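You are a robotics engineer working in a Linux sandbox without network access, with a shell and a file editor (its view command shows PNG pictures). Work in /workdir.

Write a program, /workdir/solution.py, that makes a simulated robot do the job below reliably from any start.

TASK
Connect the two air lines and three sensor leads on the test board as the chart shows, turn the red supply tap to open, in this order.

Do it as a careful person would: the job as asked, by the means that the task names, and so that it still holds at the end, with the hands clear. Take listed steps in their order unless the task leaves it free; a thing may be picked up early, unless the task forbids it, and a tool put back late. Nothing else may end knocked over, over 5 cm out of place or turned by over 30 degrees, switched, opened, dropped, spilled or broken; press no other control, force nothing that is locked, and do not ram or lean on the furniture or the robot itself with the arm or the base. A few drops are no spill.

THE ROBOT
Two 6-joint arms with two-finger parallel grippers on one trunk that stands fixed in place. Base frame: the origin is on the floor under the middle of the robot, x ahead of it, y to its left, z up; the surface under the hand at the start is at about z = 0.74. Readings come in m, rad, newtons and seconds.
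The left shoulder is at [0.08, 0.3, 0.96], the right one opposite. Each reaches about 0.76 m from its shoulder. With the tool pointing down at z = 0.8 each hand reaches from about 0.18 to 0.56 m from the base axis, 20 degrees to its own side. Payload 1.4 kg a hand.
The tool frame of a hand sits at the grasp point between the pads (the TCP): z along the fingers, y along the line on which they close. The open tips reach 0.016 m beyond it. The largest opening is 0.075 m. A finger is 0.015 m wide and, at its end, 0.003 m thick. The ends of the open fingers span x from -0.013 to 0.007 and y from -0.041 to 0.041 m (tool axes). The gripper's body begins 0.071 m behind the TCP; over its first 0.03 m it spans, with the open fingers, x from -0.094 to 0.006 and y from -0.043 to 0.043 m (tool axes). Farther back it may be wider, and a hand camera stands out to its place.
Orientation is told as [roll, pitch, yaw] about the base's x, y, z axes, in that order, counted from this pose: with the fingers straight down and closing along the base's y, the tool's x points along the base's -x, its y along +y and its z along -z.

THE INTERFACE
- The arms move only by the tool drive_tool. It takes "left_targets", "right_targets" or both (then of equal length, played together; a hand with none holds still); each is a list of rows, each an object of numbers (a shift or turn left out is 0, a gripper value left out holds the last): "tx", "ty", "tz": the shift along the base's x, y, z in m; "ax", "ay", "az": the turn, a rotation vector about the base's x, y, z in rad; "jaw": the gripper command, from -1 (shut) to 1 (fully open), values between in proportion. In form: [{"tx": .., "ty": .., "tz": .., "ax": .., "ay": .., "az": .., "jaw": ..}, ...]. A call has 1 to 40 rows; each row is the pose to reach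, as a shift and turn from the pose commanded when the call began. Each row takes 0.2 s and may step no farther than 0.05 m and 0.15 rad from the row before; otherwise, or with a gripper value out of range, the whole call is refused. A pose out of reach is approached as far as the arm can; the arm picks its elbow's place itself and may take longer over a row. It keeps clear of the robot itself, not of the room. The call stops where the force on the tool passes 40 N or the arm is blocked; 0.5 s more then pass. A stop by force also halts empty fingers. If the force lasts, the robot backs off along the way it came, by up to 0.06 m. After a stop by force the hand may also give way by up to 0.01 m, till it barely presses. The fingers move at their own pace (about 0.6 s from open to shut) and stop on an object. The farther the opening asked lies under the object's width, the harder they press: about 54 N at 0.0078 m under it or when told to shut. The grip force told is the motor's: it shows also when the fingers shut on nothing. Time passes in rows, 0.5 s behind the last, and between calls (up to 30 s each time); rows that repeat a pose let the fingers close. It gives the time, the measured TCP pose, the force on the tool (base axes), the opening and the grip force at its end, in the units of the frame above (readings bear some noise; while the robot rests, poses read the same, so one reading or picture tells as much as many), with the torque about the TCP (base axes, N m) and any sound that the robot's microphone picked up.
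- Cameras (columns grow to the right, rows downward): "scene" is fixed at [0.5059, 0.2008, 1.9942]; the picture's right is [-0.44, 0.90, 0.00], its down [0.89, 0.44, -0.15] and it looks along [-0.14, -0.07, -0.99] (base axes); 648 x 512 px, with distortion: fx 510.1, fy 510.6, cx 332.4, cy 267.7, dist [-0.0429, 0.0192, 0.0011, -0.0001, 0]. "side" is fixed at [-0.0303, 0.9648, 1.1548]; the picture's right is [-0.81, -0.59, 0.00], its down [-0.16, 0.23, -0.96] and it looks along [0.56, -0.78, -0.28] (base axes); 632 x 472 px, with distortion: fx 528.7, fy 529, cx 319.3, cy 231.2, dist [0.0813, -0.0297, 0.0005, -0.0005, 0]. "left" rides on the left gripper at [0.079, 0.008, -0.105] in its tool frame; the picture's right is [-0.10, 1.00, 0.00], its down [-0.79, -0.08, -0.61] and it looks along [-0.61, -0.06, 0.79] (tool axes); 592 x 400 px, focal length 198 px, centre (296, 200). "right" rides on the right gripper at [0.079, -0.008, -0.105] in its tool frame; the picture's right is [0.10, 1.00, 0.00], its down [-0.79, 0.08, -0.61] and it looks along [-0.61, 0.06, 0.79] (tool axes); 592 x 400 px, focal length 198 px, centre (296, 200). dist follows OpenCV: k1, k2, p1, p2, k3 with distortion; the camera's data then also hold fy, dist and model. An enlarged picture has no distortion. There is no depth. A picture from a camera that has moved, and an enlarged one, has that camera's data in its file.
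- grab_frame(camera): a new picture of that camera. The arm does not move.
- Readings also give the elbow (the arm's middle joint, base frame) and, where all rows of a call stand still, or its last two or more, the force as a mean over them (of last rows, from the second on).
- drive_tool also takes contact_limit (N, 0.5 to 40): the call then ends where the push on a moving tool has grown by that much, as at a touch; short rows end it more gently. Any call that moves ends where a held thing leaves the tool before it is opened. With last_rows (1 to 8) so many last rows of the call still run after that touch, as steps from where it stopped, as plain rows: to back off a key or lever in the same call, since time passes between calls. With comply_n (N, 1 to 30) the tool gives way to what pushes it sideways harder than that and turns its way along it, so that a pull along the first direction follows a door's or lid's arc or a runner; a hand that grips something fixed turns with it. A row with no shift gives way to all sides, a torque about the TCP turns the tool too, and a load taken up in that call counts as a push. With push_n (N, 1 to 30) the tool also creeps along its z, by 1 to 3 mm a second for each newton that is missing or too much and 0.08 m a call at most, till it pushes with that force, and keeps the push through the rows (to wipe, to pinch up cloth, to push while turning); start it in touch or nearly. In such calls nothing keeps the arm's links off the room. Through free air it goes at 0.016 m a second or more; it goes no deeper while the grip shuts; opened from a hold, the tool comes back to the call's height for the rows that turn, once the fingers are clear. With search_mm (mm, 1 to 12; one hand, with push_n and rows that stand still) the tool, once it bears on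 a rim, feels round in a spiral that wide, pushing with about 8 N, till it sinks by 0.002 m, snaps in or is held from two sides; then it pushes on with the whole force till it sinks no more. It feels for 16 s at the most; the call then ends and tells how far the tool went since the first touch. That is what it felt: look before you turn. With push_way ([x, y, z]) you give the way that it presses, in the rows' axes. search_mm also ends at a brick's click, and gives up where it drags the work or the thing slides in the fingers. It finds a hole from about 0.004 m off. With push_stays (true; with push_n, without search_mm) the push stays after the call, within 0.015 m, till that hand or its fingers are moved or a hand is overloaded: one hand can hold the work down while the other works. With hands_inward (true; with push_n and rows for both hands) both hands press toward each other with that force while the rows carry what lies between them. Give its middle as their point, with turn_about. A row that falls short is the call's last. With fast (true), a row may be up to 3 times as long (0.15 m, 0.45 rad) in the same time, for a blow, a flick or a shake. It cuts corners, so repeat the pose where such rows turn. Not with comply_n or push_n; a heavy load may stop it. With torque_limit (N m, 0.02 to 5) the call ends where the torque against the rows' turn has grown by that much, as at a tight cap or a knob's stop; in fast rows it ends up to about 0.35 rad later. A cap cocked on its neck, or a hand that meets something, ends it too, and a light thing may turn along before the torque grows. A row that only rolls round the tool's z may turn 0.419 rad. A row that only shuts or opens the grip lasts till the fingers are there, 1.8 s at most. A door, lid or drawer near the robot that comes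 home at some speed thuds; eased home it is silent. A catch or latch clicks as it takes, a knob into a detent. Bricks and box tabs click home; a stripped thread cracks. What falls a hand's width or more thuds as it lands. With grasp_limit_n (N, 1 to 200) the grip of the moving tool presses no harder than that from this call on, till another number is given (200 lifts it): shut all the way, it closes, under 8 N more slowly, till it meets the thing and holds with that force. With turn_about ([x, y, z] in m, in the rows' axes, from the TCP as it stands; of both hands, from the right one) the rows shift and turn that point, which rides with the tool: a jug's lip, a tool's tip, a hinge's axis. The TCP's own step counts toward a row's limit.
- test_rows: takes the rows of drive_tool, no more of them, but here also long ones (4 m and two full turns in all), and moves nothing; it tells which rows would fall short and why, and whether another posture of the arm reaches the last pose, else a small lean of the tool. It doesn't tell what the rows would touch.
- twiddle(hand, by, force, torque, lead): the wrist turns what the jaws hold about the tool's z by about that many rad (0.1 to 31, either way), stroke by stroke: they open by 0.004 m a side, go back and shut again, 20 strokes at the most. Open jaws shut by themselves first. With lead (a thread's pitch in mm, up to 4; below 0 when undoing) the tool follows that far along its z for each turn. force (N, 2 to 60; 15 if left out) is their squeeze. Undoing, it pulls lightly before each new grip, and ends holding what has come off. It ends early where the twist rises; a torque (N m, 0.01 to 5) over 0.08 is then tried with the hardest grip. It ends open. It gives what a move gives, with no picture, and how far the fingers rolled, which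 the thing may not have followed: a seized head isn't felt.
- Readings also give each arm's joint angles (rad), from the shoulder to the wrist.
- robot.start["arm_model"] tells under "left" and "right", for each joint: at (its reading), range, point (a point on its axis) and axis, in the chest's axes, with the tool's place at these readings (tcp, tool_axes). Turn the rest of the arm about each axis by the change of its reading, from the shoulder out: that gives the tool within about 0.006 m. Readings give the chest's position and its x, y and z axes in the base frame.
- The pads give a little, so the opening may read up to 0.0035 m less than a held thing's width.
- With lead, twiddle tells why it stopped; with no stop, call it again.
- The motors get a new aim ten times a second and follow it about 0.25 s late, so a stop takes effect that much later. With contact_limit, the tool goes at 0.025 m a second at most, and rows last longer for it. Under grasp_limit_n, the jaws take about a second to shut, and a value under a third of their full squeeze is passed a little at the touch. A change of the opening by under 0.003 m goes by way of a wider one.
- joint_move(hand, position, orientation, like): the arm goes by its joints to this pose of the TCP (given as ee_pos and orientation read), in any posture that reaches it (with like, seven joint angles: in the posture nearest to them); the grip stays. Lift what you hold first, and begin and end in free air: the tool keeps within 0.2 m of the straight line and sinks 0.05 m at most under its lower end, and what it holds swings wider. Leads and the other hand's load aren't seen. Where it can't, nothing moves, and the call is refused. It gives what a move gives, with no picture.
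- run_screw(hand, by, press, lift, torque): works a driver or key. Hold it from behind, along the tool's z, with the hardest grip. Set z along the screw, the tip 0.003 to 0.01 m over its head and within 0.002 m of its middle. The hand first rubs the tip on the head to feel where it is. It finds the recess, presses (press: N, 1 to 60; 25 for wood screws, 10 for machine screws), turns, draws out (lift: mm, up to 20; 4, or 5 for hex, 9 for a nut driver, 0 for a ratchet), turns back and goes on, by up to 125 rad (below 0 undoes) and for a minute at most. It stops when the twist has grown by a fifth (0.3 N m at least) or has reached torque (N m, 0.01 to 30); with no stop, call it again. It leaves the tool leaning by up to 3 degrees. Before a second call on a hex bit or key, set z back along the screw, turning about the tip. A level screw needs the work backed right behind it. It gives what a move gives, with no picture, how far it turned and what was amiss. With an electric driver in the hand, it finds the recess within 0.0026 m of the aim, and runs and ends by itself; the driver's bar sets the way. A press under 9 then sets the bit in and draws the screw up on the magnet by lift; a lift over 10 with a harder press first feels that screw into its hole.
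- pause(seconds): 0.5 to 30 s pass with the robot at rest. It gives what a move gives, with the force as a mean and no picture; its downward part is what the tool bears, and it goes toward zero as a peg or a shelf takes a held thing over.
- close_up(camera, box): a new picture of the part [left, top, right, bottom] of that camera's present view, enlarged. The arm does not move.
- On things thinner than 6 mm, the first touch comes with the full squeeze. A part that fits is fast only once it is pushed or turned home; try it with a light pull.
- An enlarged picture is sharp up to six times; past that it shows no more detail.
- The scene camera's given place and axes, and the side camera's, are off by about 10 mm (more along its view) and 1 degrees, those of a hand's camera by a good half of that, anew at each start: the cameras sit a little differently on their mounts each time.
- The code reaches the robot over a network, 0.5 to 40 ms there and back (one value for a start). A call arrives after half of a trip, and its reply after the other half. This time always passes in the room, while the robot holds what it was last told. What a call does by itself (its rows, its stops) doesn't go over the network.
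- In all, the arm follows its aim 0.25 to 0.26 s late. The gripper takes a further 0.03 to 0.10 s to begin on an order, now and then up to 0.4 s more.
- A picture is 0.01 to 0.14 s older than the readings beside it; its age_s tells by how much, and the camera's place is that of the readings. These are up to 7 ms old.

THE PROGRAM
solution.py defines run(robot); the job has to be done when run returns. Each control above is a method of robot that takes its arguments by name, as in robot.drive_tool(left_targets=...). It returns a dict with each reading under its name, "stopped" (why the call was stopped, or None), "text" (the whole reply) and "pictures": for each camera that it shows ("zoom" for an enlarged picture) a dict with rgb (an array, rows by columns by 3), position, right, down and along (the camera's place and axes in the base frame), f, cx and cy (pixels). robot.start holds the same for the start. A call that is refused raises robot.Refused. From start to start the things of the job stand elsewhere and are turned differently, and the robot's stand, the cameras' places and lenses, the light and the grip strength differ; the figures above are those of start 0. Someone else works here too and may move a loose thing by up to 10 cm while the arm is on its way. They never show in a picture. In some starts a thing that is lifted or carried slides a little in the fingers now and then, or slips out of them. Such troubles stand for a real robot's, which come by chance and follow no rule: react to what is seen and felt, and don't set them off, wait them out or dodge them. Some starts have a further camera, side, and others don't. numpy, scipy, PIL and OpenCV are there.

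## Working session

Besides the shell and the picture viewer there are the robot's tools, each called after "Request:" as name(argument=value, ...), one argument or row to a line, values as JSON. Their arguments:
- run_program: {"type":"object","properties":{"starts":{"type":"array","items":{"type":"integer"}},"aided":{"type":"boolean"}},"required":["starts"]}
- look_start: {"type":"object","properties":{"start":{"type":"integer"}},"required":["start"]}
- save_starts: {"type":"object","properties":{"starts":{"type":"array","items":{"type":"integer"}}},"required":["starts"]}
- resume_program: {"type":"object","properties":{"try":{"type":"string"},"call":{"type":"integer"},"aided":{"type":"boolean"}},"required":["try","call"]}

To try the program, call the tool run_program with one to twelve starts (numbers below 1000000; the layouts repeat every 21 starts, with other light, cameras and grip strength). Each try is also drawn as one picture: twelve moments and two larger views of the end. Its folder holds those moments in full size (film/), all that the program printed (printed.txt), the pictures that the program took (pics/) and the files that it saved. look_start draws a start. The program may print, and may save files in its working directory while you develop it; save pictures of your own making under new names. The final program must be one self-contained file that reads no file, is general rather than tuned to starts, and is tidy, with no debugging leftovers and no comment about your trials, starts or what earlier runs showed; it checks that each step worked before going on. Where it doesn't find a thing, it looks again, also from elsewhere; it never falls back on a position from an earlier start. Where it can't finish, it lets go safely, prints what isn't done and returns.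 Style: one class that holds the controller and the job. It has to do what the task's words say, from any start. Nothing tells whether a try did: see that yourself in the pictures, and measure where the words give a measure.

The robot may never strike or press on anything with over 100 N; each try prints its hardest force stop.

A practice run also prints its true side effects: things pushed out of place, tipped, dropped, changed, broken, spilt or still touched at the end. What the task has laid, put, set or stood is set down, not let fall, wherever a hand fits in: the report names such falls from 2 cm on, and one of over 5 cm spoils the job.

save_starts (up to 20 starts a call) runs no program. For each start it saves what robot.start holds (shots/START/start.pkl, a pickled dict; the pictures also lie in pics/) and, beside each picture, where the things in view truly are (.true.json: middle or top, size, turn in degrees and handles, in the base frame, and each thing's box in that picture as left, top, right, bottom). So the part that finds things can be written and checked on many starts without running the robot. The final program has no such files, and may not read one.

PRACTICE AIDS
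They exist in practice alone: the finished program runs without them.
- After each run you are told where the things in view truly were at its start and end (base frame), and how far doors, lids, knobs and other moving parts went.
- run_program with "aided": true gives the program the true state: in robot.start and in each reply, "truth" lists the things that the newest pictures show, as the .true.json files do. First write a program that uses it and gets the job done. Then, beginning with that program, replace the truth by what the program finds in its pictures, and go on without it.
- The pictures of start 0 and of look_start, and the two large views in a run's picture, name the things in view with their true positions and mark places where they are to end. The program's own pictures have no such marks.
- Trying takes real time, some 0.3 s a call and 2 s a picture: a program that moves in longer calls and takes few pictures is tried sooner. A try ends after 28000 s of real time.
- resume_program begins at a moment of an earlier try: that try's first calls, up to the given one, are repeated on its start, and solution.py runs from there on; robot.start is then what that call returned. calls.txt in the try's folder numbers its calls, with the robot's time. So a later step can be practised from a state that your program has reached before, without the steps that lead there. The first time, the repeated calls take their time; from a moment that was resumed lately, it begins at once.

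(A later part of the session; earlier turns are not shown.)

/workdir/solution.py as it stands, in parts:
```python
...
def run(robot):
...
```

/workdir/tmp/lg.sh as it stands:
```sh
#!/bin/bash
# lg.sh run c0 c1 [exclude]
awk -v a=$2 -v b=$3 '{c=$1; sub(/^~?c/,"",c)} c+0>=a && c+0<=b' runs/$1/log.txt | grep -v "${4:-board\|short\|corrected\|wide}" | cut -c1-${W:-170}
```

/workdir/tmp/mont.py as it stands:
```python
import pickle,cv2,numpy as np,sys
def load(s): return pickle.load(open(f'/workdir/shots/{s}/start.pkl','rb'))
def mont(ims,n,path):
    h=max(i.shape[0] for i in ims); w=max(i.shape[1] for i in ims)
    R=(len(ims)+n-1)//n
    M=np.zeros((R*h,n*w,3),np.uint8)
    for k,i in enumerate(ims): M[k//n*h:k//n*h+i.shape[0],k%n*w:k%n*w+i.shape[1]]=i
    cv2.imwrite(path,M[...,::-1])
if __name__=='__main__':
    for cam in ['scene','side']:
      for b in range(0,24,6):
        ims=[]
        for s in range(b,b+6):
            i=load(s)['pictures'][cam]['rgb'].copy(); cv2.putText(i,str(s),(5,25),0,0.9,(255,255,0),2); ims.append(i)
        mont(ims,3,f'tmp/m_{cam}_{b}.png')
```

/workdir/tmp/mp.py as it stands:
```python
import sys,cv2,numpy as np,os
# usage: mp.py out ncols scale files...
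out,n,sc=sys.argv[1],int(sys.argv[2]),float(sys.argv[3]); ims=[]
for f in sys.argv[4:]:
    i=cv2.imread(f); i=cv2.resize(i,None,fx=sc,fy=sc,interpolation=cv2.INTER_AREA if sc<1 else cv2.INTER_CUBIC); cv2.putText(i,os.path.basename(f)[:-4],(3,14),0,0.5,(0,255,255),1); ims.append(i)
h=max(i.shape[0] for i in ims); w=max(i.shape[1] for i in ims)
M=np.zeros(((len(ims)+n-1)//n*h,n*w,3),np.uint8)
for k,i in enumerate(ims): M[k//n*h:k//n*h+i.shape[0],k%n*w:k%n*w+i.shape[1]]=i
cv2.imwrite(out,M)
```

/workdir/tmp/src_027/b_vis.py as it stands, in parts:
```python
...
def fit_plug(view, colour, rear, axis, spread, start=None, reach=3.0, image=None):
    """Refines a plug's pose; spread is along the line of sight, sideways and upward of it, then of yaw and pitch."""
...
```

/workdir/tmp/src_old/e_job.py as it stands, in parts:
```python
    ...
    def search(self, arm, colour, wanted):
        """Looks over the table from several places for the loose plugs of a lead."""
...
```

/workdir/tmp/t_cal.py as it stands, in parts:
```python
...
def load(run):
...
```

```bash
cd /workdir && for s in 10 11 12; do echo == $s; n=$(grep -n ' gave ' runs/028_start$s/log.txt | head -1 | cut -d: -f1); sed -n "$((n-26)),$((n+1))p" runs/028_start$s/log.txt | grep -v 'board\|short' | cut -c1-190; done; cat tmp/tiperr.py | head -40
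```

```text
== 10
c224 t338 tip [0.2 2.1 0.5] [0.86 -0.66]
c226 t339 tip [1.0 1.9 2.1] [1.5 -0.7]
c228 t340 pressed 12 [4.7 1.9 4.8] [-14.3 -0.3 -0.1] ((436 301 782 0) (420 140 790 1))
c229 t342 TEXT (stopped in row 4 (left hand): the arm was blocked)
c230 t342 pressed 20 [4.6 2.4 4.4] [-0.80 -0.50 0.10] ((436 301 782 0) (420 141 790 1))
c231 t345 TEXT (stopped in row 7 (left hand): the arm was blocked)
c232 t345 pressed 27 [4.6 2.7 4.7] [0.00 -0.40 -0.10] ((436 301 782 0) (420 141 790 1))
c236 t349<102> held [6.6 -0.6 10.7] 27.2 was [6.5 -0.6 10.7] 27.5 0.364 0.688 13.5
c237 t349 tip [2.5 7.3 -1.0] [1.6 1.6]
c239 t351 tip [0.51 -0.95 -0.92] [0.05 0.40]
c241 t352 tip [1.42 -1.45 -1.23] [-0.03 0.72]
c243 t354 pressed 12 [5.1 -3.0 0.7] [-13.3 3.1 -1.1] ((436 301 782 1) (420 137 785 -1))
c244 t356 TEXT (stopped in row 4 (left hand): the arm was blocked)
c245 t356 pressed 20 [14.8 -0.6 0.6] [-1.9 -1.4 1.5] ((436 301 782 1) (430 139 784 0))
c246 t358 TEXT (stopped in row 7 (left hand): the arm was blocked)
c247 t358 pressed 27 [18.2 -0.5 0.6] [-0.70 0.50 0.70] ((436 301 782 1) (433 139 784 0))
c250 t362 gave 2.31
== 11
c505 t783<218> found grey [343 14 746] 63.7 0.858  
c505 t783 plans 3 [0.00] ((grey 125 [0.00 0.60] (0 [28.0 0.0 0.0]))) truth (((337 34 751 70) (433 -202 783 0)))
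c507 t788<219> sight [347 25 744] 64.4 -0.11 0.819 clutter [0.00 0.67]
c507 t788 ===== grey X3 [347 25 744] 64.4 [0.00 0.67] inward drag 
~c509 t790<220> sight [346 24 745] 65.7 0.184 0.789 clutter [0.00 0.68]
~c511 t792<221> sight [346 24 747] 65.5 -2.28 0.865 clutter [0.00 0.62]
c513 t794<222> grip miss [2.3 -1.1 3.0] -2.45 0.605 745 [1.1 -1.4 1.8]
c515 t796<223> grip miss [2.1 -1.9 2.3] -1.98 0.637 745 [0.3 1.5 2.3]
~c516 t797 hold 13.6
c516 t797 lane 16 1 0.5
c519 t816 carried ((387 -28 796 5) (433 -202 782 0))
c522 t818<225> held [10.0 0.3 9.6] 29.7 was [10.8 -0.0 10.3] 28.1 0.419 0.65 13.6
c523 t818 tip [-6.2 2.2 0.3] [0.18 -1.37]
c525 t820 tip [-0.79 0.88 0.45] [-0.20 -1.48]
c527 t821 tip [0.05 0.32 0.18] [0.35 -1.46]
c529 t822 pressed 12 [6.1 0.6 2.5] [-12.6 -3.4 -2.4] ((423 -26 788 4) (433 -202 782 -1))
c531 t824 pressed 20 [11.1 0.2 0.9] [-20.7 -1.9 -3.1] ((428 -26 786 4) (433 -202 782 -1))
c532 t826 TEXT (stopped in row 4 (right hand): the arm was blocked)
c533 t826 pressed 27 [13.3 0.1 0.5] [-1.8 0.5 1.2] ((430 -26 786 4) (433 -202 782 -1))
c536 t830 gave 3.2
== 12
~c399 t695<169> sight [319 -14 747] 68.1 -1.33 0.716 clutter [0.00 0.73]
~c401 t696<170> sight [320 -14 747] 68.2 -0.599 0.851 clutter [0.00 0.75]
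~c403 t698<171> sight [319 -15 749] 68.7 -2.24 0.821 clutter [0.00 0.73]
c405 t700<172> grip miss [2.4 0.4 4.7] -1.6 0.709 746 [-0.7 -0.9 4.3]
c407 t702<173> grip miss [1.5 0.2 4.4] -1.22 0.756 746 [-0.4 -1.8 8.2]
c409 t703<174> grip miss [1.5 0.1 4.3] -0.782 0.731 746 [0.5 0.8 8.3]
~c410 t705 hold 13.9
c410 t705 lane 8 1 0
c412 t721 carried ((387 -76 796 5) (433 -252 782 -1))
c415 t723<176> held [13.2 0.7 11.8] 27.5 was [13.4 -0.0 11.8] 28.7 0.716 0.542 13.8
c416 t723 tip [-8.7 0.7 0.5] [0.41 1.14]
c418 t725 tip [-1.8 -0.3 -0.7] [0.34 0.96]
c420 t726 tip [-1.0 -2.1 -1.1] [0.38 0.86]
c422 t727 tip [0.57 -1.00 0.01] [0.22 0.51]
c424 t728 pressed 12 [6.4 -0.6 2.8] [-15.7 -1.9 -0.2] ((422 -77 788 4) (433 -252 782 -1))
c426 t730 pressed 20 [6.4 -0.7 3.0] [-22.3 -2.0 0.3] ((423 -78 788 4) (433 -252 782 -1))
c427 t732 TEXT (stopped in row 4 (right hand): the arm was blocked)
c428 t732 pressed 27 [6.2 -1.0 2.8] [-1.00 0.10 -0.30] ((422 -78 788 5) (433 -252 782 -1))
c431 t736 gave 17.5
c434 t739<184> held [13.4 1.1 11.7] 28.5 was [13.2 0.7 11.8] 27.5 0.704 0.542 13.8
import sys,re,numpy as np
sys.path.insert(0,'tmp'); from raw import raw
SOCK={"SHUT":135.9,"OPEN":84.0,"A":26.0,"B":-26.0,"X1":-89.3,"X2":-140.6,"X3":-192.0,"CAP":-256.2,"JAW":-312.5,"END":-368.8}
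COL=dict(A='blue',OPEN='blue',B='red',SHUT='red',X1='yellow',JAW='yellow',X2='green',CAP='green',X3='grey',END='grey')
for d in sys.argv[1:]:
    R=raw(d); tap=None
    for c in R:
        for t in R[c][2].get('truth') or []:
            if 'tap' in t['name']: tap=np.array(t['centre'])*1000
        if tap is not None: break
    out=[]; cur=None
    for l in open(d+'/log.txt'):
        w=l.lstrip('~').split()
        if len(w)<4: continue
        if w[2]=='=====':
            cur=dict(name=w[4],c=w[0],e=[],held=None,n=0); out.append(cur)
        elif w[2]=='held' and cur and not cur['held']: cur['held']=w[1][w[1].index('<'):]+' '+' '.join(w[3:7]+w[8:15])
        elif w[2]=='pressed' and w[3]=='12': cur['n']+=1
        elif w[2]=='tip' and cur['name'] in SOCK:
            est=np.array(re.search(r'\[(.*?)\]',l).group(1).split(),float); c=int(w[0][1:]); n=cur['name']
            P=[t for t in R[c][2].get('truth') or [] if t['name'].startswith(COL[n]) and 'plug' in t['name']]
            if not P: continue
            s=tap+[-45,SOCK[n],-52]; air=COL[n] in('blue','red')
            t=min(P,key=lambda t:np.linalg.norm(np.array(t['centre'])*1000-s)); a=np.radians(t['yaw']+90)
            half=27.5 if air else 25
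            tip=np.array(t['centre'])*1000+half*np.array([np.cos(a),np.sin(a),0])-s
            cur['e'].append(np.r_[est-tip,np.degrees(a)])
    for o in out:
        if o['e']:
            e=np.median(o['e'],0); print(d[-11:],o['c'],o['name'],'err %.1f %.1f %.1f yaw %.1f'%tuple(e),'n',len(o['e']),'press',o['n'],o['held'],'  <<<<'*int(abs(e[0])>4))
```

```bash
cd /workdir && grep -n "^def " src/b_vis.py && sed -n '/^def fit_edges/,/^def guess_board/p' src/b_vis.py | head -120 && sed -n '/^def plug_edges/,/^def plug_spots/p' src/b_vis.py
```

```text
4:def make_view(picture, white=None):
19:def project(view, points):
24:def depth_of(view, points):
28:def ray(view, pixels):
34:def on_level(view, pixels, z):
39:def sample(image, pixels):
45:def in_sight(view, pixels, margin=3):
51:def fill_hull(view, mask, points):
56:def finger_hulls(width):
61:def hide_hand(view, position, axes, width):
70:def hide_plug(view, plug):
79:def colour_mask(view, colour):
101:def silhouette(view, colour):
106:def image_edges(view, edges):
116:def find_edges(image, pixels, normals, mixes, reach):
131:def fit_edges(view, image, model, spread, reaches, start=None):
158:def board_edges(eye, filled):
187:def placed(edges, origin, axes):
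191:def best_shift(view, edges, reach, step):
211:def solid_patches(view, colour, level):
220:def guess_board(view):
232:def fit_board(view, origin, axes, near, doubt, filled):
266:def plug_edges(view, colour, rear, axis, behind):
291:def seen_from_behind(view, rear, axis):
295:def other_leads(view, colour):
302:def plug_likeness(view, colour, rears, axes):
327:def plug_score(view, colour, rear, axis):
346:def fit_plug(view, colour, rear, axis, spread, start=None, reach=3.0, image=None):
368:def plug_spots(view, colour, level):
393:def fit_held(view, colour, rear, axis):
400:def off_sight(view, point, other):
405:def refine_plug(view, colour, rear, axis, floor, doubt):
419:def find_plugs(view, colour, floor, known=None):
429:def clutter(view, thing, radius, opening):
440:def trace_lead(view, colour, start, angle, levels):
465:def centre_lead(view, part):
476:def covered(view, board, colour, other):
489:def tap_edges(view, middle, axes, outline):
501:def fit_tap(view, middle, angle):
519:def find_fingertips(view, expected):
def fit_edges(view, image, model, spread, reaches, start=None):
    """Parameters, with a prior of zero and this spread, at which the model's edges lie on the picture's."""
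    params = np.zeros(len(spread)) if start is None else np.array(start, float)
    for reach in reaches:
        edges = model(params)
        pixels, normals = image_edges(view, edges)
        seen = in_sight(view, pixels)
        offsets, steep = find_edges(image, pixels, normals, edges[3], reach)
        weights = seen * np.clip((steep - 1.5) / 6, 0, 1)
        slopes = np.stack([np.sum((project(view, model(params + 1e-5 * step)[0]) - pixels) * normals, 1) / 1e-5
                           for step in np.eye(len(spread))], 1)
        scale = max(0.25 * reach, 0.5)
        change = np.zeros(len(spread))
        for _ in range(6):
            robust = weights / (1 + ((offsets - slopes @ change) / scale) ** 2) ** 2 / (2 * scale) ** 2
            normal = slopes.T @ (slopes * robust[:, None]) + np.diag(spread ** -2.0)
            change = np.linalg.solve(normal, slopes.T @ (robust * offsets) - params / spread ** 2)
        params = params + change
    left = offsets - slopes @ change
    good = (weights > 0.25) & (np.abs(left) < 1.2)
    return SimpleNamespace(params=params, count=int(good.sum()), share=good.sum() / max(seen.sum(), 1),
                           left=left, good=good,  #dbg
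                           )


# ------------------------------------------------------------------------------------- board

def board_edges(eye, filled):
    """Points on the rings, holes, screws and block outlines that show from this place in the board's frame."""
    rows = []
    angles = np.arange(0.1, 2 * np.pi, np.pi / 8)
    for right, left, colour, sockets in BLOCKS:
        face = np.array(FACE_RGB[colour], float)
        circles = [(RING_RADII[0], -1, unit(RING_RGB - face)), (RING_RADII[1], 1, unit(RING_RGB - face))]
        if colour in HOLE_RADIUS:
            circles.append((HOLE_RADIUS[colour], 1, unit(face - HOLE_RGB)))
        for name, y in sockets.items():
            for radius, outward, mix in circles[:1] if name in filled else circles:
                for spoke in np.outer(np.cos(angles), Y) + np.outer(np.sin(angles), Z):
                    if name not in filled or spoke @ unit((eye - y * Y) * (0, 1, 1)) > -0.4:
                        rows.append((y * Y + radius * spoke, np.cross(X, spoke), outward * spoke, mix))
        for y in np.arange(right + 5 * MM, left - 4 * MM, 5 * MM):
            rows.append((np.array([BLOCK_SETBACK, y, BLOCK_TOP]), Y, Z, unit(np.ones(3))))
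            if colour != "steel":
                rows.append((np.array([BLOCK_SETBACK, y, BLOCK_FOOT]), Y, Z, unit(face - PLATE_RGB)))
        for y, inward in ((right, 1), (left, -1)) if colour != "steel" else ():
            for z in np.arange(BLOCK_FOOT + 4 * MM, 10 * MM, 4 * MM):
                if 0 < inward * (eye[1] - y) * (z - BLOCK_FOOT) < 11 * MM * (eye[2] - z):
                    rows.append((np.array([BLOCK_SETBACK, y, z]), Z, inward * Y, unit(face - PLATE_RGB)))
    for screw in SCREWS:
        if np.sign(screw[1]) * (screw[1] - eye[1]) * screw[0] < 10 * MM * (screw[0] - eye[0]):
            rows += [(screw + 5 * MM * spoke, np.cross(Z, spoke), spoke, unit(np.ones(3))) for spoke in map(heading, angles)]
    points, tangents, rising, mixes = (np.array(column) for column in zip(*rows))
    return points, tangents, points + rising * 0.5 * MM, mixes


def placed(edges, origin, axes):
    return origin + edges[0] @ axes.T, edges[1] @ axes.T, origin + edges[2] @ axes.T, edges[3]


def best_shift(view, edges, reach, step):
    """The shift in the picture, within reach pixels, that lays the most model edges on matching slopes."""
    pixels, normals = image_edges(view, edges)
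    key = ("slopes", step)
    if key not in view.masks:
        small = cv2.GaussianBlur(view.rgb, (0, 0), 0.6 * step)[::step, ::step]
        slopes = np.dstack([np.gradient(small, axis=1), np.gradient(small, axis=0)])
        view.masks[key] = slopes * (view.hidden[::step, ::step, None] == 0)
    size = int(reach / step) + 1
    padded = np.pad(view.masks[key], ((size, size), (size, size), (0, 0)))
    height, width = view.masks[key].shape[:2]
    votes = np.zeros((2 * size + 1,) * 2, np.float32)
    for (column, row), normal, mix in zip(np.round(pixels / step).astype(int), normals, edges[3]):
        if 0 <= column < width and 0 <= row < height:
            patch = padded[row:row + 2 * size + 1, column:column + 2 * size + 1]
            votes += np.tanh(patch @ np.outer(normal, mix).ravel().astype(np.float32) / 12)
    row, column = np.unravel_index(np.argmax(votes), votes.shape)
    return votes[row, column], (np.array([column, row]) - size) * step


def solid_patches(view, colour, level):
    """Middles of the broad patches of a colour, taken to lie at this height, the largest first."""
    solid = cv2.morphologyEx((colour_mask(view, colour) > 0.5).astype(np.uint8), cv2.MORPH_CLOSE, np.ones((3, 3), np.uint8))
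    solid = cv2.morphologyEx(solid, cv2.MORPH_OPEN, np.ones((11, 11), np.uint8))
    _, _, stats, middles = cv2.connectedComponentsWithStats(solid)
    points = [on_level(view, middles[k], level) for k in 1 + np.argsort(-stats[1:, cv2.CC_STAT_AREA])]
    return [point for point in points if length(point - view.eye) < 0.7]


def guess_board(view):
def plug_edges(view, colour, rear, axis, behind):
    """Outline of a plug's coloured boot and barrel; behind tells from which end it is seen."""
    shape = plug_shape(colour)
    offset = view.eye - rear
    up = unit(offset - axis * (offset @ axis))
    side = np.cross(axis, up)
    rows = []
    for sign in (1, -1):
        flanks = [(s, PLUG_RADIUS) for s in np.linspace(2 * MM, shape.barrel - 2 * MM, 9)]
        flanks += [(-BOOT_LENGTH * (1 - k), np.interp(k, (0, 1), shape.boot)) for k in (0.1, 0.25, 0.4)]
        for s, radius in flanks:
            graze = sign * np.arccos(min(radius / (offset @ up), 1))
            rows.append((s, radius, graze, 0, 0, -1))
        rows += [(shape.barrel - 0.3 * MM, PLUG_RADIUS - 0.2 * MM, sign * a * DEG, 1, -1, 0) for a in (6, 18, 30, 42, 54, 66)]
        corners = (103, 112, 121, 130) if behind else (77, 68, 59, 50)
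        rows += [(0.3 * MM, PLUG_RADIUS - 0.25 * MM, sign * a * DEG, 1, 1, -1) for a in corners]
    s, radius, angle, rim, forward, outward = (np.array(column)[:, None] for column in zip(*rows))
    spokes = np.cos(angle) * up + np.sin(angle) * side
    points = rear + s * axis + radius * spokes
    tangents = np.where(rim > 0, np.cross(axis, spokes), axis)
    inner = points + (forward * axis + outward * spokes) * 0.5 * MM
    mix = unit(np.array(OPPONENT[colour], float)) * (5 if colour == "grey" else 1)
    return points, tangents, inner, np.tile(mix, (len(rows), 1))


def seen_from_behind(view, rear, axis):
    return (rear - view.eye) @ axis > 0


def other_leads(view, colour):
    """How surely each pixel shows a lead of another colour."""
    if (colour, "others") not in view.masks:
        view.masks[colour, "others"] = np.max([colour_mask(view, other) for other in CHART if other != colour], 0)
    return view.masks[colour, "others"]


def plug_likeness(view, colour, rears, axes):
    """Rough scores, from 0 to 1, for many poses of a plug at once; a lead may lie across it."""
    sights = unit(rears + 11 * MM * axes - view.eye)
    sides = unit(np.cross(axes, sights))
    onward = np.cross(sights, sides)
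    slant = np.sum(axes * sights, 1, keepdims=True)
    barrel = axes * plug_shape(colour).barrel
    frames = np.stack([sides * MM, onward * MM, barrel, onward * np.abs(slant) * PLUG_RADIUS, onward * slant * PLUG_RADIUS], 1)
    mask = colour_mask(view, colour)
    maybe = np.maximum(mask, 0.7 * other_leads(view, colour))

    def share(image, marks):
        """Mean at mirrored marks: sideways, onward, along the barrel, and by the bulge of its two ends."""
        marks = np.vstack([marks, np.multiply(marks, (-1, 1, 1, 1, 1))])
        return sample(image, project(view, rears[:, None] + marks @ frames)).mean(1)

    inside = [(5.5, 0, 0.1, 0, 0), (5.5, 0, 0.5, 0, 0), (5.5, -1, 1, 0, 0.4), (2.5, -2.5, 1, 0, 0.9)]
    body = share(maybe, inside) ** 2 * np.minimum(share(mask, inside) / 0.6, 1)
    tail = share(maybe, [(1, -3, 0, -1, 0), (0, -9, 0, -1, 0)])
    flanks = share(mask, [(9.7, 0, along, 0, 0) for along in (0.05, 0.5, 0.95)])
    shoulders = share(mask, [(6.8, -3, 0, -0.6, 0), (7.5, -7, 0, -1, 0)])
    nose = share(mask, [(1.5, 2.5, 1, 0, 1), (4, 3, 1, 0.4, 0.4)])
    return body * (0.3 + 0.7 * tail) * (1 - 0.9 * flanks) * (1 - 0.7 * shoulders) * (1 - 0.8 * nose)


def plug_score(view, colour, rear, axis):
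    """How well the outline in the picture bears out a plug here, from 0 to 1."""
    shape = plug_shape(colour)
    edges = plug_edges(view, colour, rear, axis, seen_from_behind(view, rear, axis))
    pixels, normals = image_edges(view, edges)
    step = normals * max(1.3, 1.4 * MM * view.f / depth_of(view, rear))
    mask = colour_mask(view, colour)
    inside = sample(mask, pixels + step)
    seen = in_sight(view, pixels - step, 1) * (1 - sample(other_leads(view, colour), pixels + step) * (1 - inside))
    agree = inside * (1 - sample(mask, pixels - step))
    up = unit(np.cross(np.cross(axis, view.eye - rear), axis))
    spine = np.array([rear + s * axis + r * up for s, r in
                      ((-8 * MM, 0), (-16 * MM, 0), (shape.barrel + 5 * MM, PLUG_RADIUS), (shape.barrel + 9 * MM, PLUG_RADIUS))])
    tail, collar = sample(mask, project(view, spine)).reshape(2, 2).mean(1)
    if shape is AIR_PLUG:
        collar = 1 - sample(colour_mask(view, "brass"), project(view, spine[2:])).mean()
    return agree @ seen / max(seen.sum(), 0.6 * len(seen)) * (0.6 + 0.2 * tail + 0.2 * (1 - collar))


def fit_plug(view, colour, rear, axis, spread, start=None, reach=3.0, image=None):
    """Refines a plug's pose; spread is along the line of sight, sideways and upward of it, then of yaw and pitch."""
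    sight = unit(rear + 11 * MM * axis - view.eye)
    shifts = np.array([sight, unit(np.cross(view.axes[1], sight)), unit(np.cross(sight, np.cross(sight, view.axes[1])))])
    side = unit(np.cross(Z, axis))
    tilts = np.array([side, np.cross(axis, side)])
    behind = seen_from_behind(view, rear, axis)

    def pose(params):
        turned = unit(axis + params[3:] @ tilts)
        return rear + 11 * MM * (axis - turned) + params[:3] @ shifts, turned

    per_mm = view.f / depth_of(view, rear) * MM
    reaches = [max(2.0, mm * per_mm) for mm in np.geomspace(reach, 0.6, 7)]
    fit = fit_edges(view, view.rgb if image is None else image, lambda params: plug_edges(view, colour, *pose(params), behind),
                    np.array(spread), reaches, start)
    fit.rear, fit.axis = pose(fit.params)
    fit.score = plug_score(view, colour, fit.rear, fit.axis) * min(0.45 + fit.share, 1)
    fit.colour = colour
    return fit


def plug_spots(view, colour, level):
```

```bash
cd /workdir && sed -n '/^def fit_held/,/^def find_plugs/p' src/b_vis.py; python3 tmp/tiperr.py runs/028_start10 runs/028_start11 runs/028_start12 runs/028_start4 | cut -c1-170; for s in 12; do grep -n ' gave ' runs/028_start$s/log.txt; done
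```

```text
def fit_held(view, colour, rear, axis):
    """Pose of the plug between the fingers, which may have slid or tilted."""
    spread = (0.4 * MM, 1 * MM, 4 * MM, 1.5 * DEG, 8 * DEG)
    fits = [fit_plug(view, colour, rear, axis, spread, (0, 0, slide, 0, 0)) for slide in (0, -3 * MM, 3 * MM)]
    return max(fits, key=lambda fit: fit.count)


def off_sight(view, point, other):
    """How far another point lies from the line of sight to this one."""
    return length(np.cross(unit(point - view.eye), other - view.eye))


def refine_plug(view, colour, rear, axis, floor, doubt):
    """Fits a plug that is about here, first to its silhouette; its axis cannot lie lower than floor."""
    spread = np.array([doubt, 15 * MM, 15 * MM, 15 * DEG, 6 * DEG])
    for _ in range(2):
        rough = fit_plug(view, colour, rear, axis, spread, None, 3.0, silhouette(view, colour))
        plug = max(rough, fit_plug(view, colour, rear, axis, spread, rough.params, 1.5), key=lambda fit: fit.score + 0.1 * (fit is not rough))
        if middle_of(plug)[2] > floor - 5 * MM:
            break
        axis = heading(bearing(plug.axis))
        rear = on_level(view, project(view, middle_of(plug)), floor) - 11 * MM * axis
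        spread[0] = 1.5 * MM
    return plug


def find_plugs(view, colour, floor, known=None):
028_start10 c36 OPEN err 0.5 0.3 -1.1 yaw 0.0 n 2 press 1 <19> [8.0 -0.2 9.2] 27.8 [7.8 -0.0 9.1] 28 0.347 0.786 13.4 
028_start10 c72 A err 0.3 -0.3 -0.1 yaw 0.0 n 3 press 1 <33> [6.8 -0.2 10.5] 27.1 [6.7 0.0 10.4] 27.5 0.333 0.812 13.4 
028_start10 c102 SHUT err 0.6 0.4 -0.8 yaw 0.0 n 7 press 2 <47> [8.5 -0.2 10.8] 27.2 [8.7 0.0 10.9] 27.6 0.565 0.889 13.3 
028_start10 c153 B err 6.1 0.6 -3.1 yaw -1.0 n 21 press 5 <67> [6.5 -0.7 10.6] 27.6 [6.1 0.0 10.3] 28.6 0.344 0.857 13.5   <<<<
028_start10 c301 JAW err 1.6 -1.1 -1.2 yaw -1.0 n 15 press 3 <136> [5.2 0.0 9.4] 27.1 [5.8 0.0 9.7] 27.4 0.311 0.812 13.3 
028_start10 c373 X1 err 0.0 0.1 -1.3 yaw 0.0 n 5 press 1 <166> [9.6 0.0 9.3] 27.2 [9.7 0.0 9.4] 27.2 0.572 0.85 13.4 
028_start10 c408 END err 2.2 -1.6 -0.9 yaw -0.5 n 2 press 1 <184> [9.8 0.1 9.8] 26.3 [10.4 -0.0 10.0] 27 0.545 0.55 13.4 
028_start10 c444 X3 err 0.0 -0.0 0.0 yaw -2.0 n 3 press 1 <197> [9.5 -0.0 10.7] 26.8 [8.5 -0.0 9.9] 28.1 0.352 0.636 13.1 
028_start10 c477 CAP err 0.7 -1.2 -0.7 yaw -0.5 n 2 press 1 <212> [10.4 0.1 10.1] 26.6 [10.3 -0.0 10.0] 27.4 0.675 0.818 13.3 
028_start10 c511 X2 err 0.1 -0.3 -2.0 yaw 1.0 n 14 press 1 <226> [10.7 0.1 9.9] 27.4 [11.4 -0.0 10.3] 27.6 0.266 0.364 13.4 
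028_start11 c35 SHUT err 1.1 -0.6 -1.4 yaw 1.0 n 11 press 3 <18> [7.8 -0.1 9.1] 27.6 [7.8 0.0 9.2] 27.6 0.371 0.8 13.5 
028_start11 c99 B err 0.8 -0.3 -0.8 yaw 0.0 n 2 press 1 <44> [5.6 -0.3 10.6] 26.9 [5.5 0.0 10.5] 27.5 0.305 0.857 13.6 
028_start11 c129 OPEN err 0.4 -0.1 -1.3 yaw 1.0 n 5 press 1 <56> [9.8 -0.1 9.1] 27.7 [9.5 0.0 8.8] 27.7 0.457 0.833 13.5 
028_start11 c171 A err 1.7 0.5 -0.9 yaw -1.0 n 3 press 1 <73> [6.1 -0.3 9.8] 27 [6.0 -0.0 9.7] 27.5 0.235 0.929 13.6 
028_start11 c243 JAW err 1.3 -1.2 -0.6 yaw 0.0 n 2 press 1 <108> [4.8 0.1 9.8] 26.7 [5.0 0.0 10.0] 27.1 0.303 0.765 13.5 
028_start11 c278 X1 err 1.3 -0.2 -1.1 yaw 1.0 n 8 press 1 <120> [7.7 0.2 8.9] 26.6 [7.9 0.0 9.0] 27 0.455 0.824 13.5 
028_start11 c320 CAP err 1.6 -1.2 -1.0 yaw -1.0 n 12 press 3 <142> [6.7 0.1 9.6] 26.4 [7.0 -0.0 9.8] 26.9 0.343 0.765 13.5 
028_start11 c384 X2 err 1.7 -0.9 -2.7 yaw 1.0 n 14 press 1 <170> [6.7 -0.1 9.6] 27.6 [7.0 -0.0 9.9] 27 0.131 0.312 13.2 
028_start11 c437 END err 1.2 -1.7 -0.4 yaw 0.0 n 3 press 1 <195> [7.0 -0.0 8.8] 26.5 [7.1 -0.0 8.8] 27.7 0.323 0.875 13.4 
028_start11 c507 X3 err 7.1 -2.9 -4.7 yaw 5.0 n 3 press 1 <225> [10.0 0.3 9.6] 29.7 [10.8 -0.0 10.3] 28.1 0.419 0.65 13.6   <<<<
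028_start12 c35 OPEN err 0.2 0.4 -1.1 yaw 0.0 n 2 press 1 <20> [9.2 -0.2 10.5] 27.6 [9.2 0.0 10.5] 28.1 0.548 0.762 13.4 
028_start12 c71 A err 0.4 0.1 -0.4 yaw 0.0 n 2 press 1 <34> [6.7 -0.2 10.4] 26.4 [6.9 -0.0 10.4] 27.1 0.342 0.8 13.1 
028_start12 c98 SHUT err 0.7 -0.1 -1.0 yaw 0.0 n 5 press 1 <47> [8.3 -0.2 7.9] 27.9 [8.7 -0.0 8.0] 28.4 0.358 0.75 13.4 
028_start12 c143 B err 0.9 0.6 -1.6 yaw -1.0 n 3 press 1 <63> [7.5 -0.1 9.6] 27.7 [7.4 0.0 9.6] 27.5 0.367 0.833 13.5 
028_start12 c212 JAW err 0.1 -1.0 -0.7 yaw 0.0 n 3 press 1 <96> [8.2 -0.1 7.7] 28.5 [9.1 -0.0 8.4] 28.2 0.296 0.8 13.4 
028_start12 c249 X1 err 0.8 -0.5 -1.5 yaw 1.0 n 3 press 1 <109> [7.8 0.0 9.4] 27.1 [8.1 0.0 9.6] 26.7 0.332 0.824 13.6 
028_start12 c277 CAP err -0.8 -0.6 -0.4 yaw 0.0 n 3 press 1 <125> [9.0 -0.0 11.8] 28.3 [9.5 -0.0 12.2] 27.7 0.458 0.8 12.9 
028_start12 c318 X2 err -0.1 -0.5 -0.8 yaw 0.0 n 2 press 1 <139> [5.8 -0.0 9.2] 26.1 [6.6 0.0 9.6] 26.6 0.227 0.75 13.5 
028_start12 c343 END err 0.7 -1.2 -0.2 yaw -0.5 n 10 press 1 <150> [4.8 -0.2 9.9] 39.2 [5.7 -0.0 10.5] 39.2 0.324 0.75 13.3 
028_start12 c397 X3 err 7.6 -2.3 -4.5 yaw 4.0 n 25 press 6 <176> [13.2 0.7 11.8] 27.5 [13.4 -0.0 11.8] 28.7 0.716 0.542 13.8   <<<<
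/028_start4 c30 OPEN err 0.8 0.5 -0.5 yaw 0.0 n 12 press 2 <17> [7.3 -0.2 9.4] 26.4 [7.1 0.0 9.2] 27.4 0.568 0.824 13.5 
/028_start4 c92 A err 1.3 0.3 -0.2 yaw 0.0 n 3 press 1 <44> [5.3 -0.3 11.3] 25.7 [5.2 0.0 11.2] 27.1 0.409 0.824 13.4 
/028_start4 c122 SHUT err 0.7 -0.1 -0.8 yaw 0.0 n 5 press 1 <58> [9.9 -0.1 10.7] 27.3 [9.9 -0.0 10.6] 27.8 0.757 0.864 13.4 
/028_start4 c165 B err 1.2 0.4 -1.3 yaw -1.0 n 2 press 1 <74> [6.2 -0.1 10.2] 27.4 [6.2 0.0 10.1] 27.6 0.391 0.765 13.4 
/028_start4 c231 CAP err 1.4 -1.4 -1.3 yaw 0.0 n 4 press 1 <106> [7.7 0.1 10.5] 26.6 [7.6 -0.0 10.4] 26.8 0.568 0.765 13.4 
/028_start4 c278 CAP err -0.8 -0.9 -0.5 yaw -0.5 n 22 press 2 <123> [8.0 0.1 7.9] 32.5 [8.2 0.0 8.5] 28 0.306 0.625 13.6 
/028_start4 c360 X2 err 1.1 -3.9 -1.8 yaw 8.0 n 9 press 1 <158> [7.6 -0.0 9.2] 27.5 [7.6 0.0 9.3] 27 0.453 0.812 13.5 
/028_start4 c405 JAW err 1.5 -0.9 -0.7 yaw -1.0 n 25 press 3 <181> [7.3 -0.0 9.3] 27.2 [7.3 -0.0 9.3] 27 0.462 0.812 13.6 
/028_start4 c493 X1 err 0.8 0.4 -1.3 yaw 0.0 n 3 press 1 <221> [6.0 0.1 9.6] 26.7 [6.1 0.0 9.7] 26.7 0.315 0.812 13.4 
/028_start4 c525 END err 2.3 -1.4 -0.8 yaw -1.0 n 6 press 2 <236> [5.9 -0.1 9.1] 24.3 [6.5 0.0 9.2] 26.9 0.338 0.765 13.6 
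/028_start4 c625 END err -1.1 -1.6 0.1 yaw -1.0 n 56 press 7 <272> [8.5 -0.2 7.6] 31.2 [8.8 0.0 8.2] 28.4 0.312 0.824 13.4 
357:c431 t736 gave 17.5
368:c444 t748 gave 19.2
394:c472 t771 gave 16.7
422:c502 t794 gave 19.4
435:c517 t808 gave 19.1
447:c530 t822 gave 2.84
```

```bash
cd /workdir && cat tmp/v.py | head -30; cat tmp/raw.py; cat > tmp/t_los.py <<'E'
import sys,re,glob,pickle,numpy as np,subprocess
src=''.join(open(f).read() for f in sorted(glob.glob('src/[a-c]_*.py')))
exec('\n'.join(l for l in src.split('\n') if not l.endswith('#dbg')))
for d in sys.argv[1:]:
    out=subprocess.run(['python3','tmp/tiperr.py',d],capture_output=True,text=True).stdout
    for l in out.strip().split('\n'):
        m=re.search(r'<(\d+)>',l)
        if not m: continue
        w=l.split(); p=pickle.load(open(f'{d}/d{int(m.group(1)):03d}.pkl','rb'))
        v=SimpleNamespace(**p['view']); v.rgb=v.rgb.astype('f4'); v.masks={}
        pl=p['plug']
        res=[]
        for s0 in (0,-5*MM):
            f=fit_plug(v,pl.colour,pl.rear,pl.axis,(10*MM,1*MM,4*MM,1.5*DEG,8*DEG),(s0,0,0,0,0),reach=1.5)
            res.append('%5.1f sh %.2f'%(f.params[0]/MM,f.share))
        print(d[-11:],w[2].ljust(5),pl.colour.ljust(6),'errx',w[4].rjust(5),w[6].rjust(5),'| LOS',*res,' share0 %.2f'%pl.share)
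E
python3 tmp/t_los.py runs/028_start10 runs/028_start11 runs/028_start12 runs/028_start4
```

```text
import pickle,sys,glob
for f in ['a_head','b_vis']: exec(compile(open(f'/workdir/src/{f}.py').read(),f,'exec'))
sys.path.insert(0,'/workdir/tmp')
from mont import mont
np.set_printoptions(precision=2,suppress=True,linewidth=200)
def rpose(r,h): return np.array(r[h+'_ee_pos']), Rotation.from_euler('xyz',r[h+'_orientation']).as_matrix()@TOOL_DOWN
def eview(e):
    h=e['k']['camera']; v=make_view(list(e['r']['pictures'].values())[0]); hide_hand(v,*rpose(e['last'],h),e['last'][h+'_width']); return v
def draw(v,edges,good=None,im=None,sc=1):
    if im is None:
        im=np.clip(v.rgb,0,255).astype('u1'); im[(v.hidden>0)&(cv2.erode(v.hidden,np.ones((3,3),'u1'))==0)]=(255,0,255); im=cv2.resize(im,None,fx=sc,fy=sc,interpolation=cv2.INTER_CUBIC)
    if edges is not None:
      for k,p in enumerate(project(v,edges[0])):
        if np.abs(p).max()<3000: cv2.circle(im,tuple(np.round(((p+.5)*sc-.5)*8).astype(int)),7,(0,255,0) if good is None or good[k] else (255,0,0),-1,cv2.LINE_AA,3)
    return im
def dload(path):
    d=pickle.load(open(path,'rb')); v=SimpleNamespace(**d['view']); v.rgb=v.rgb.astype(np.float32); v.masks={}; d['v']=v; return d
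import pickle
def raw(d):
    f=open(d+'/raw.pkl','rb'); out={}
    while True:
        try: c,n,k,r=pickle.load(f); out[c]=(n,k,r)
        except EOFError: return out
028_start10 OPEN  blue   errx   0.5  -1.1 | LOS  -0.3 sh 0.79   1.1 sh 0.80  share0 0.79
028_start10 A     blue   errx   0.3  -0.1 | LOS  -1.0 sh 0.93   2.8 sh 0.88  share0 0.81
028_start10 SHUT  red    errx   0.6  -0.8 | LOS   2.8 sh 0.84   1.9 sh 0.78  share0 0.89
028_start10 B     red    errx   6.1  -3.1 | LOS  -0.6 sh 0.73  -0.6 sh 0.87  share0 0.86
028_start10 JAW   yellow errx   1.6  -1.2 | LOS  -0.3 sh 0.81  -0.3 sh 0.81  share0 0.81
028_start10 X1    yellow errx   0.0  -1.3 | LOS  -2.1 sh 0.75  -2.1 sh 0.70  share0 0.85
028_start10 END   grey   errx   2.2  -0.9 | LOS   0.2 sh 0.52  -0.0 sh 0.48  share0 0.55
028_start10 X3    grey   errx   0.0   0.0 | LOS  -0.6 sh 0.65  -0.4 sh 0.65  share0 0.64
028_start10 CAP   green  errx   0.7  -0.7 | LOS  -1.7 sh 0.76  -1.7 sh 0.76  share0 0.82
028_start10 X2    green  errx   0.1  -2.0 | LOS  -1.1 sh 0.41  -1.1 sh 0.41  share0 0.36
028_start11 SHUT  red    errx   1.1  -1.4 | LOS   0.9 sh 0.87   0.9 sh 0.87  share0 0.80
028_start11 B     red    errx   0.8  -0.8 | LOS  -0.5 sh 0.92  -0.5 sh 0.92  share0 0.86
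028_start11 OPEN  blue   errx   0.4  -1.3 | LOS  -0.9 sh 0.88   0.4 sh 0.82  share0 0.83
028_start11 A     blue   errx   1.7  -0.9 | LOS  -0.7 sh 0.93  -0.8 sh 0.79  share0 0.93
028_start11 JAW   yellow errx   1.3  -0.6 | LOS  -1.1 sh 0.82  -1.6 sh 0.76  share0 0.76
028_start11 X1    yellow errx   1.3  -1.1 | LOS  -0.2 sh 0.71  -2.0 sh 0.73  share0 0.82
028_start11 CAP   green  errx   1.6  -1.0 | LOS  -0.3 sh 0.75  -1.1 sh 0.83  share0 0.76
028_start11 X2    green  errx   1.7  -2.7 | LOS  -0.3 sh 0.38  -0.3 sh 0.38  share0 0.31
028_start11 END   grey   errx   1.2  -0.4 | LOS   0.8 sh 0.88   0.8 sh 0.88  share0 0.88
028_start11 X3    grey   errx   7.1  -4.7 | LOS   0.1 sh 0.75  -0.1 sh 0.65  share0 0.65
028_start12 OPEN  blue   errx   0.2  -1.1 | LOS   1.4 sh 0.76   1.4 sh 0.76  share0 0.76
028_start12 A     blue   errx   0.4  -0.4 | LOS   3.1 sh 0.94   3.9 sh 0.81  share0 0.80
028_start12 SHUT  red    errx   0.7  -1.0 | LOS   1.6 sh 0.76   2.3 sh 0.82  share0 0.75
028_start12 B     red    errx   0.9  -1.6 | LOS   2.6 sh 0.89   2.7 sh 0.89  share0 0.83
028_start12 JAW   yellow errx   0.1  -0.7 | LOS  -0.1 sh 0.71  -0.2 sh 0.73  share0 0.80
028_start12 X1    yellow errx   0.8  -1.5 | LOS  -2.1 sh 0.94   0.6 sh 0.73  share0 0.82
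028_start12 CAP   green  errx  -0.8  -0.4 | LOS  -0.7 sh 0.79  -0.9 sh 0.79  share0 0.80
028_start12 X2    green  errx  -0.1  -0.8 | LOS  -1.2 sh 0.94  -1.0 sh 0.75  share0 0.75
028_start12 END   grey   errx   0.7  -0.2 | LOS   0.3 sh 0.67   0.6 sh 0.67  share0 0.75
028_start12 X3    grey   errx   7.6  -4.5 | LOS  -2.0 sh 0.62  -2.6 sh 0.62  share0 0.54
/028_start4 OPEN  blue   errx   0.8  -0.5 | LOS   3.6 sh 0.76   3.6 sh 0.82  share0 0.82
/028_start4 A     blue   errx   1.3  -0.2 | LOS   3.1 sh 1.00   3.0 sh 1.00  share0 0.82
/028_start4 SHUT  red    errx   0.7  -0.8 | LOS   1.2 sh 0.73   2.8 sh 0.82  share0 0.86
/028_start4 B     red    errx   1.2  -1.3 | LOS   0.7 sh 0.75   1.2 sh 0.75  share0 0.76
/028_start4 CAP   green  errx   1.4  -1.3 | LOS  -1.0 sh 0.76  -0.9 sh 0.76  share0 0.76
/028_start4 CAP   green  errx  -0.8  -0.5 | LOS  -0.0 sh 0.62  -0.7 sh 0.69  share0 0.62
/028_start4 X2    green  errx   1.1  -1.8 | LOS  -0.3 sh 0.81  -0.3 sh 0.81  share0 0.81
/028_start4 JAW   yellow errx   1.5  -0.7 | LOS  -1.0 sh 0.82  -2.9 sh 0.75  share0 0.81
/028_start4 X1    yellow errx   0.8  -1.3 | LOS  -0.0 sh 0.80   0.1 sh 0.80  share0 0.81
/028_start4 END   grey   errx   2.3  -0.8 | LOS  -2.3 sh 0.88  -2.2 sh 0.82  share0 0.76
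/028_start4 END   grey   errx  -1.1   0.1 | LOS   0.8 sh 0.75   0.8 sh 0.59  share0 0.82
```

```bash
cd /workdir && W=200 tmp/lg.sh 028_start11 500 540 'short\|wide' ; python3 tmp/mp.py tmp/o.png 3 0.8 runs/028_start11/d22[2-5]*.jpg runs/028_start10/d067*.jpg runs/028_start12/d176*.jpg
```

```text
c505 t783<218> found grey [343 14 746] 63.7 0.858  
c505 t783 plans 3 [0.00] ((grey 125 [0.00 0.60] (0 [28.0 0.0 0.0]))) truth (((337 34 751 70) (433 -202 783 0)))
c507 t788<219> sight [347 25 744] 64.4 -0.11 0.819 clutter [0.00 0.67]
c507 t788 ===== grey X3 [347 25 744] 64.4 [0.00 0.67] inward drag 
~c509 t790<220> sight [346 24 745] 65.7 0.184 0.789 clutter [0.00 0.68]
~c511 t792<221> sight [346 24 747] 65.5 -2.28 0.865 clutter [0.00 0.62]
c513 t794<222> grip miss [2.3 -1.1 3.0] -2.45 0.605 745 [1.1 -1.4 1.8]
c515 t796<223> grip miss [2.1 -1.9 2.3] -1.98 0.637 745 [0.3 1.5 2.3]
~c516 t797 hold 13.6
c516 t797 lane 16 1 0.5
c519 t816 carried ((387 -28 796 5) (433 -202 782 0))
c520 t816<224> board 79 0.76 [0.30 0.71 0.49] [0.08 0.92 -0.46]
c522 t818<225> held [10.0 0.3 9.6] 29.7 was [10.8 -0.0 10.3] 28.1 0.419 0.65 13.6
~c523 t818<226> board 76 0.784 [0.27 -0.88 -0.25] [0.10 0.91 -0.43]
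c523 t818 tip [-6.2 2.2 0.3] [0.18 -1.37]
~c525 t820<227> board 76 0.776 [0.31 -0.29 -0.79] [0.34 0.80 -0.01]
c525 t820 tip [-0.79 0.88 0.45] [-0.20 -1.48]
~c527 t821<228> board 72 0.75 [-0.01 0.05 1.29] [0.19 0.60 -0.37]
c527 t821 tip [0.05 0.32 0.18] [0.35 -1.46]
~c529 t822<229> board 65 0.714 [3.3 -0.4 0.1] [0.52 0.03 -0.42]
c529 t822 pressed 12 [6.1 0.6 2.5] [-12.6 -3.4 -2.4] ((423 -26 788 4) (433 -202 782 -1))
~c531 t824<230> board 66 0.75 [2.7 -0.3 1.0] [0.63 -0.18 -0.81]
c531 t824 pressed 20 [11.1 0.2 0.9] [-20.7 -1.9 -3.1] ((428 -26 786 4) (433 -202 782 -1))
c532 t826 TEXT (stopped in row 4 (right hand): the arm was blocked)
~c533 t826<231> board 59 0.663 [-4.0 0.4 -0.6] [0.17 0.44 -0.72]
c533 t826 pressed 27 [13.3 0.1 0.5] [-1.8 0.5 1.2] ((430 -26 786 4) (433 -202 782 -1))
c536 t830 gave 3.2
```

View /workdir/tmp/o.png

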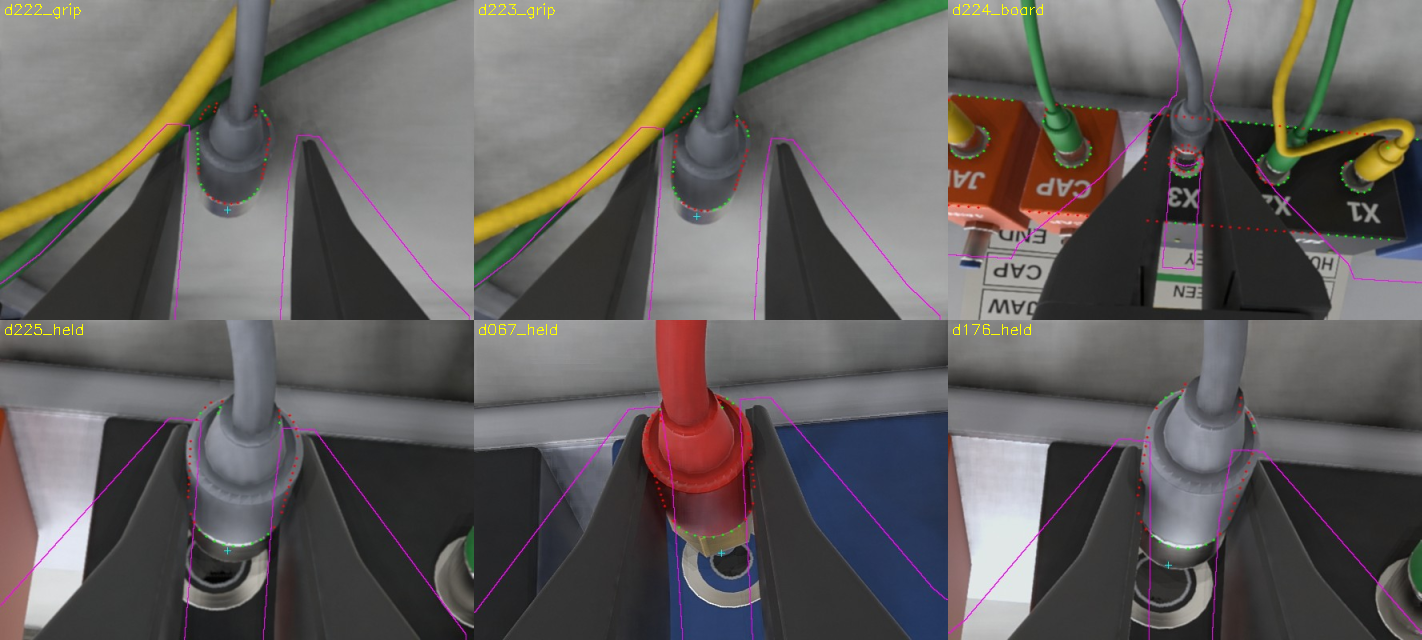

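```bash
cd /workdir && grep -h ' pulled' runs/02[5-9]*/log.txt | cut -c1-120; echo; W=200 tmp/lg.sh 028_start4 525 700 'short\|wide\|board\|tip\|sight\|found' | cut -c1-150
```

```text
c575 t928 pulled 16 [91.4 15.4 11.1] snappop
c75 t118 pulled 16 [99 -13 27] snappop
c144 t238 pulled 16 [100 -11 24] snappop
c175 t312 pulled 16 [82.8 -8.2 23.1] snappop
c286 t452 pulled 42 [5.1 -1.9 3.0] snap 13.6 ((246 -35 514 91) (432 -39 780 -3))
c287 t455 pulled 55 [56.5 1.1 1.5] snappop 13.5 ((229 -31 470 117) (377 -42 779 1))
c633 t957 pulled 42 [34.2 1.6 -3.1] snappop 13.4 ((249 -198 521 102) (400 -155 784 -1))
c240 t330 pulled 42 [35.4 0.5 -3.4] snappop 13.6 ((401 249 784 0) (254 215 507 246))
c298 t425 pulled 42 [36.2 -0.7 -1.2] snappop 13.7 ((400 251 782 1) (253 215 507 245))
c377 t539 pulled 42 [36.7 -0.0 -3.3] snappop 13.3 ((400 250 784 1) (250 216 507 243))
c455 t651 pulled 42 [35.9 -0.4 -3.0] snappop 13.1 ((400 251 784 1) (251 214 508 245))
c653 t849 pulled 42 [35.6 0.6 -3.4] snappop 13.7 ((401 249 785 0) (252 214 508 246))
c708 t943 pulled 42 [35.6 0.6 -4.0] snappop 13.7 ((401 250 785 0) (249 217 507 243))
c208 t260 pulled 42 [34.9 -0.0 -2.5] thudpop 13.5 ((344 244 753 -64) (401 291 783 0))

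c525 t771 ===== grey END [622 -373 745] -40.6 [0.00 0.00] inward hoist 
c529 t776<234> grip miss [-1.21 -0.35 -0.37] 1.19 0.953 745 [-2.8 0.4 3.0]
~c530 t777 hold 13.7
c530 t777 hoist [376 107 745] 0.21
c532 t794 carried ((574 -395 952 191) (589 -369 1351 -4))
c532 t794 aloft (((433 -96 782 -1) (433 125 782 1)) ((433 75 782 -1) (433 -40 782 -1)) ((574 -395 952 191) (589 -369 1351 -4)))
c534 t808 carried ((345 95 856 227) (372 116 1251 25))
c536 t825 carried ((344 -7 767 15) (393 -154 795 0))
c539 t827<236> held [5.9 -0.1 9.1] 24.3 was [6.5 0.0 9.2] 26.9 0.338 0.765 13.6
c544 t830 pressed 12 [1.05 -1.44 1.31] [-14.5 -0.5 -0.1] ((344 -7 767 15) (423 -153 785 -1))
c548 t835<240> held [6.1 -0.0 9.4] 23.2 was [5.9 -0.1 9.1] 24.3 0.317 0.706 13.6
c557 t840 pressed 12 [6.1 0.2 1.1] [-13.2 0.1 -1.6] ((344 -7 767 15) (428 -152 783 -1))
c558 t842 TEXT (stopped in row 4 (right hand): the arm was blocked)
~c558 t842 SOUND heard snap
c558 t842 snap 20 ((344 -7 767 15) (433 -152 783 -1))
~c561 t846 corrected 19 [-0.0 0.1 -0.3 -3.0 0.5 -0.8 0.4 -1.5 -0.1] [467 216 781] -0.105 [0.46 0.54 0.38 0.50 0.68 0.26]
c584 t872 plans 7 [0.00] ((grey 115 [0.00 0.38] (0 [28.0 0.0 0.0]))) truth (((344 -7 767 15) (433 -152 783 -1)))
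c586 t876 ===== grey X3 [361 -7 749] 15.8 [0.00 0.00] inward drag 
c590 t881<257> grip miss [-1.9 0.3 -2.8] 0.743 0.687 762 [0.3 0.8 1.7]
c592 t883<258> grip miss [-1.3 1.4 -1.8] 3.58 0.726 762 [-0.2 0.7 2.0]
~c593 t885 hold 13.7
c593 t885 lane 0 1 0.5
c595 t894 carried ((391 21 794 -7) (433 -152 783 -1))
c598 t896<260> held [5.0 -0.3 9.5] 28.1 was [4.6 -0.0 9.0] 29.1 0.197 0.294 13.7
c598 t896 SETBACK the grey plug sits badly in the fingers
c598 t896 rest [395 -256 746] 0
c598 t896 lane 36 2 0.177
c600 t913 carried ((389 -252 774 -7) (433 -152 782 -1))
~c604 t920 corrected 20 [0.0 0.1 -0.3 -3.0 0.5 -0.8 0.3 -1.5 -0.1] [466 216 781] -0.112 [0.48 0.58 0.39 0.50 0.80 0.26]
c625 t945 plans 7 [0.00] () truth (((241 -196 542 111) (433 -152 782 -1)))
c625 t945 ===== UNPLUG END [28.0 0.0 0.0] ((241 -196 542 111) (433 -152 782 -1))
~c632 t954 hold 13.4
c633 t957 SOUND heard pop
c633 t957 pulled 42 [34.2 1.6 -3.1] snappop 13.4 ((249 -198 521 102) (400 -155 784 -1))
c633 t957 hoist [416 -472 743] 0
c635 t970 carried ((357 -176 952 199) (409 -148 1350 9))
c635 t970 aloft (((433 -96 782 -1) (433 125 782 1)) ((433 75 782 -1) (433 -40 782 -1)) ((357 -176 952 199) (409 -148 1350 9)))
c637 t981 carried ((355 -493 863 183) (411 -480 1260 -15))
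c640 t999 carried ((373 -226 750 245) (387 -159 797 0))
c643 t1001<272> held [8.5 -0.2 7.6] 31.2 was [8.8 0.0 8.2] 28.4 0.312 0.824 13.4
c654 t1008<278> held [8.2 -0.2 7.3] 32.5 was [8.5 -0.2 7.6] 31.2 0.29 0.706 13.4
c661 t1012 pressed 12 [-0.55 0.12 0.44] [-7.5 -0.3 -4.4] ((377 -232 749 238) (424 -152 782 0))
c665 t1017<283> held [8.5 -0.2 7.7] 31.3 was [8.2 -0.2 7.3] 32.5 0.329 0.882 13.4
c672 t1021 pressed 12 [2.8 0.2 1.2] [-9.0 -0.3 -3.9] ((377 -232 750 239) (428 -152 783 0))
c676 t1025<288> held [8.5 -0.2 7.5] 32.4 was [8.5 -0.2 7.7] 31.3 0.305 0.941 13.4
c687 t1032<294> held [8.3 -0.3 7.3] 33.2 was [8.5 -0.2 7.5] 32.4 0.324 0.824 13.4
c698 t1040<300> held [8.0 -0.4 7.0] 34.2 was [8.3 -0.3 7.3] 33.2 0.277 0.812 13.4
```

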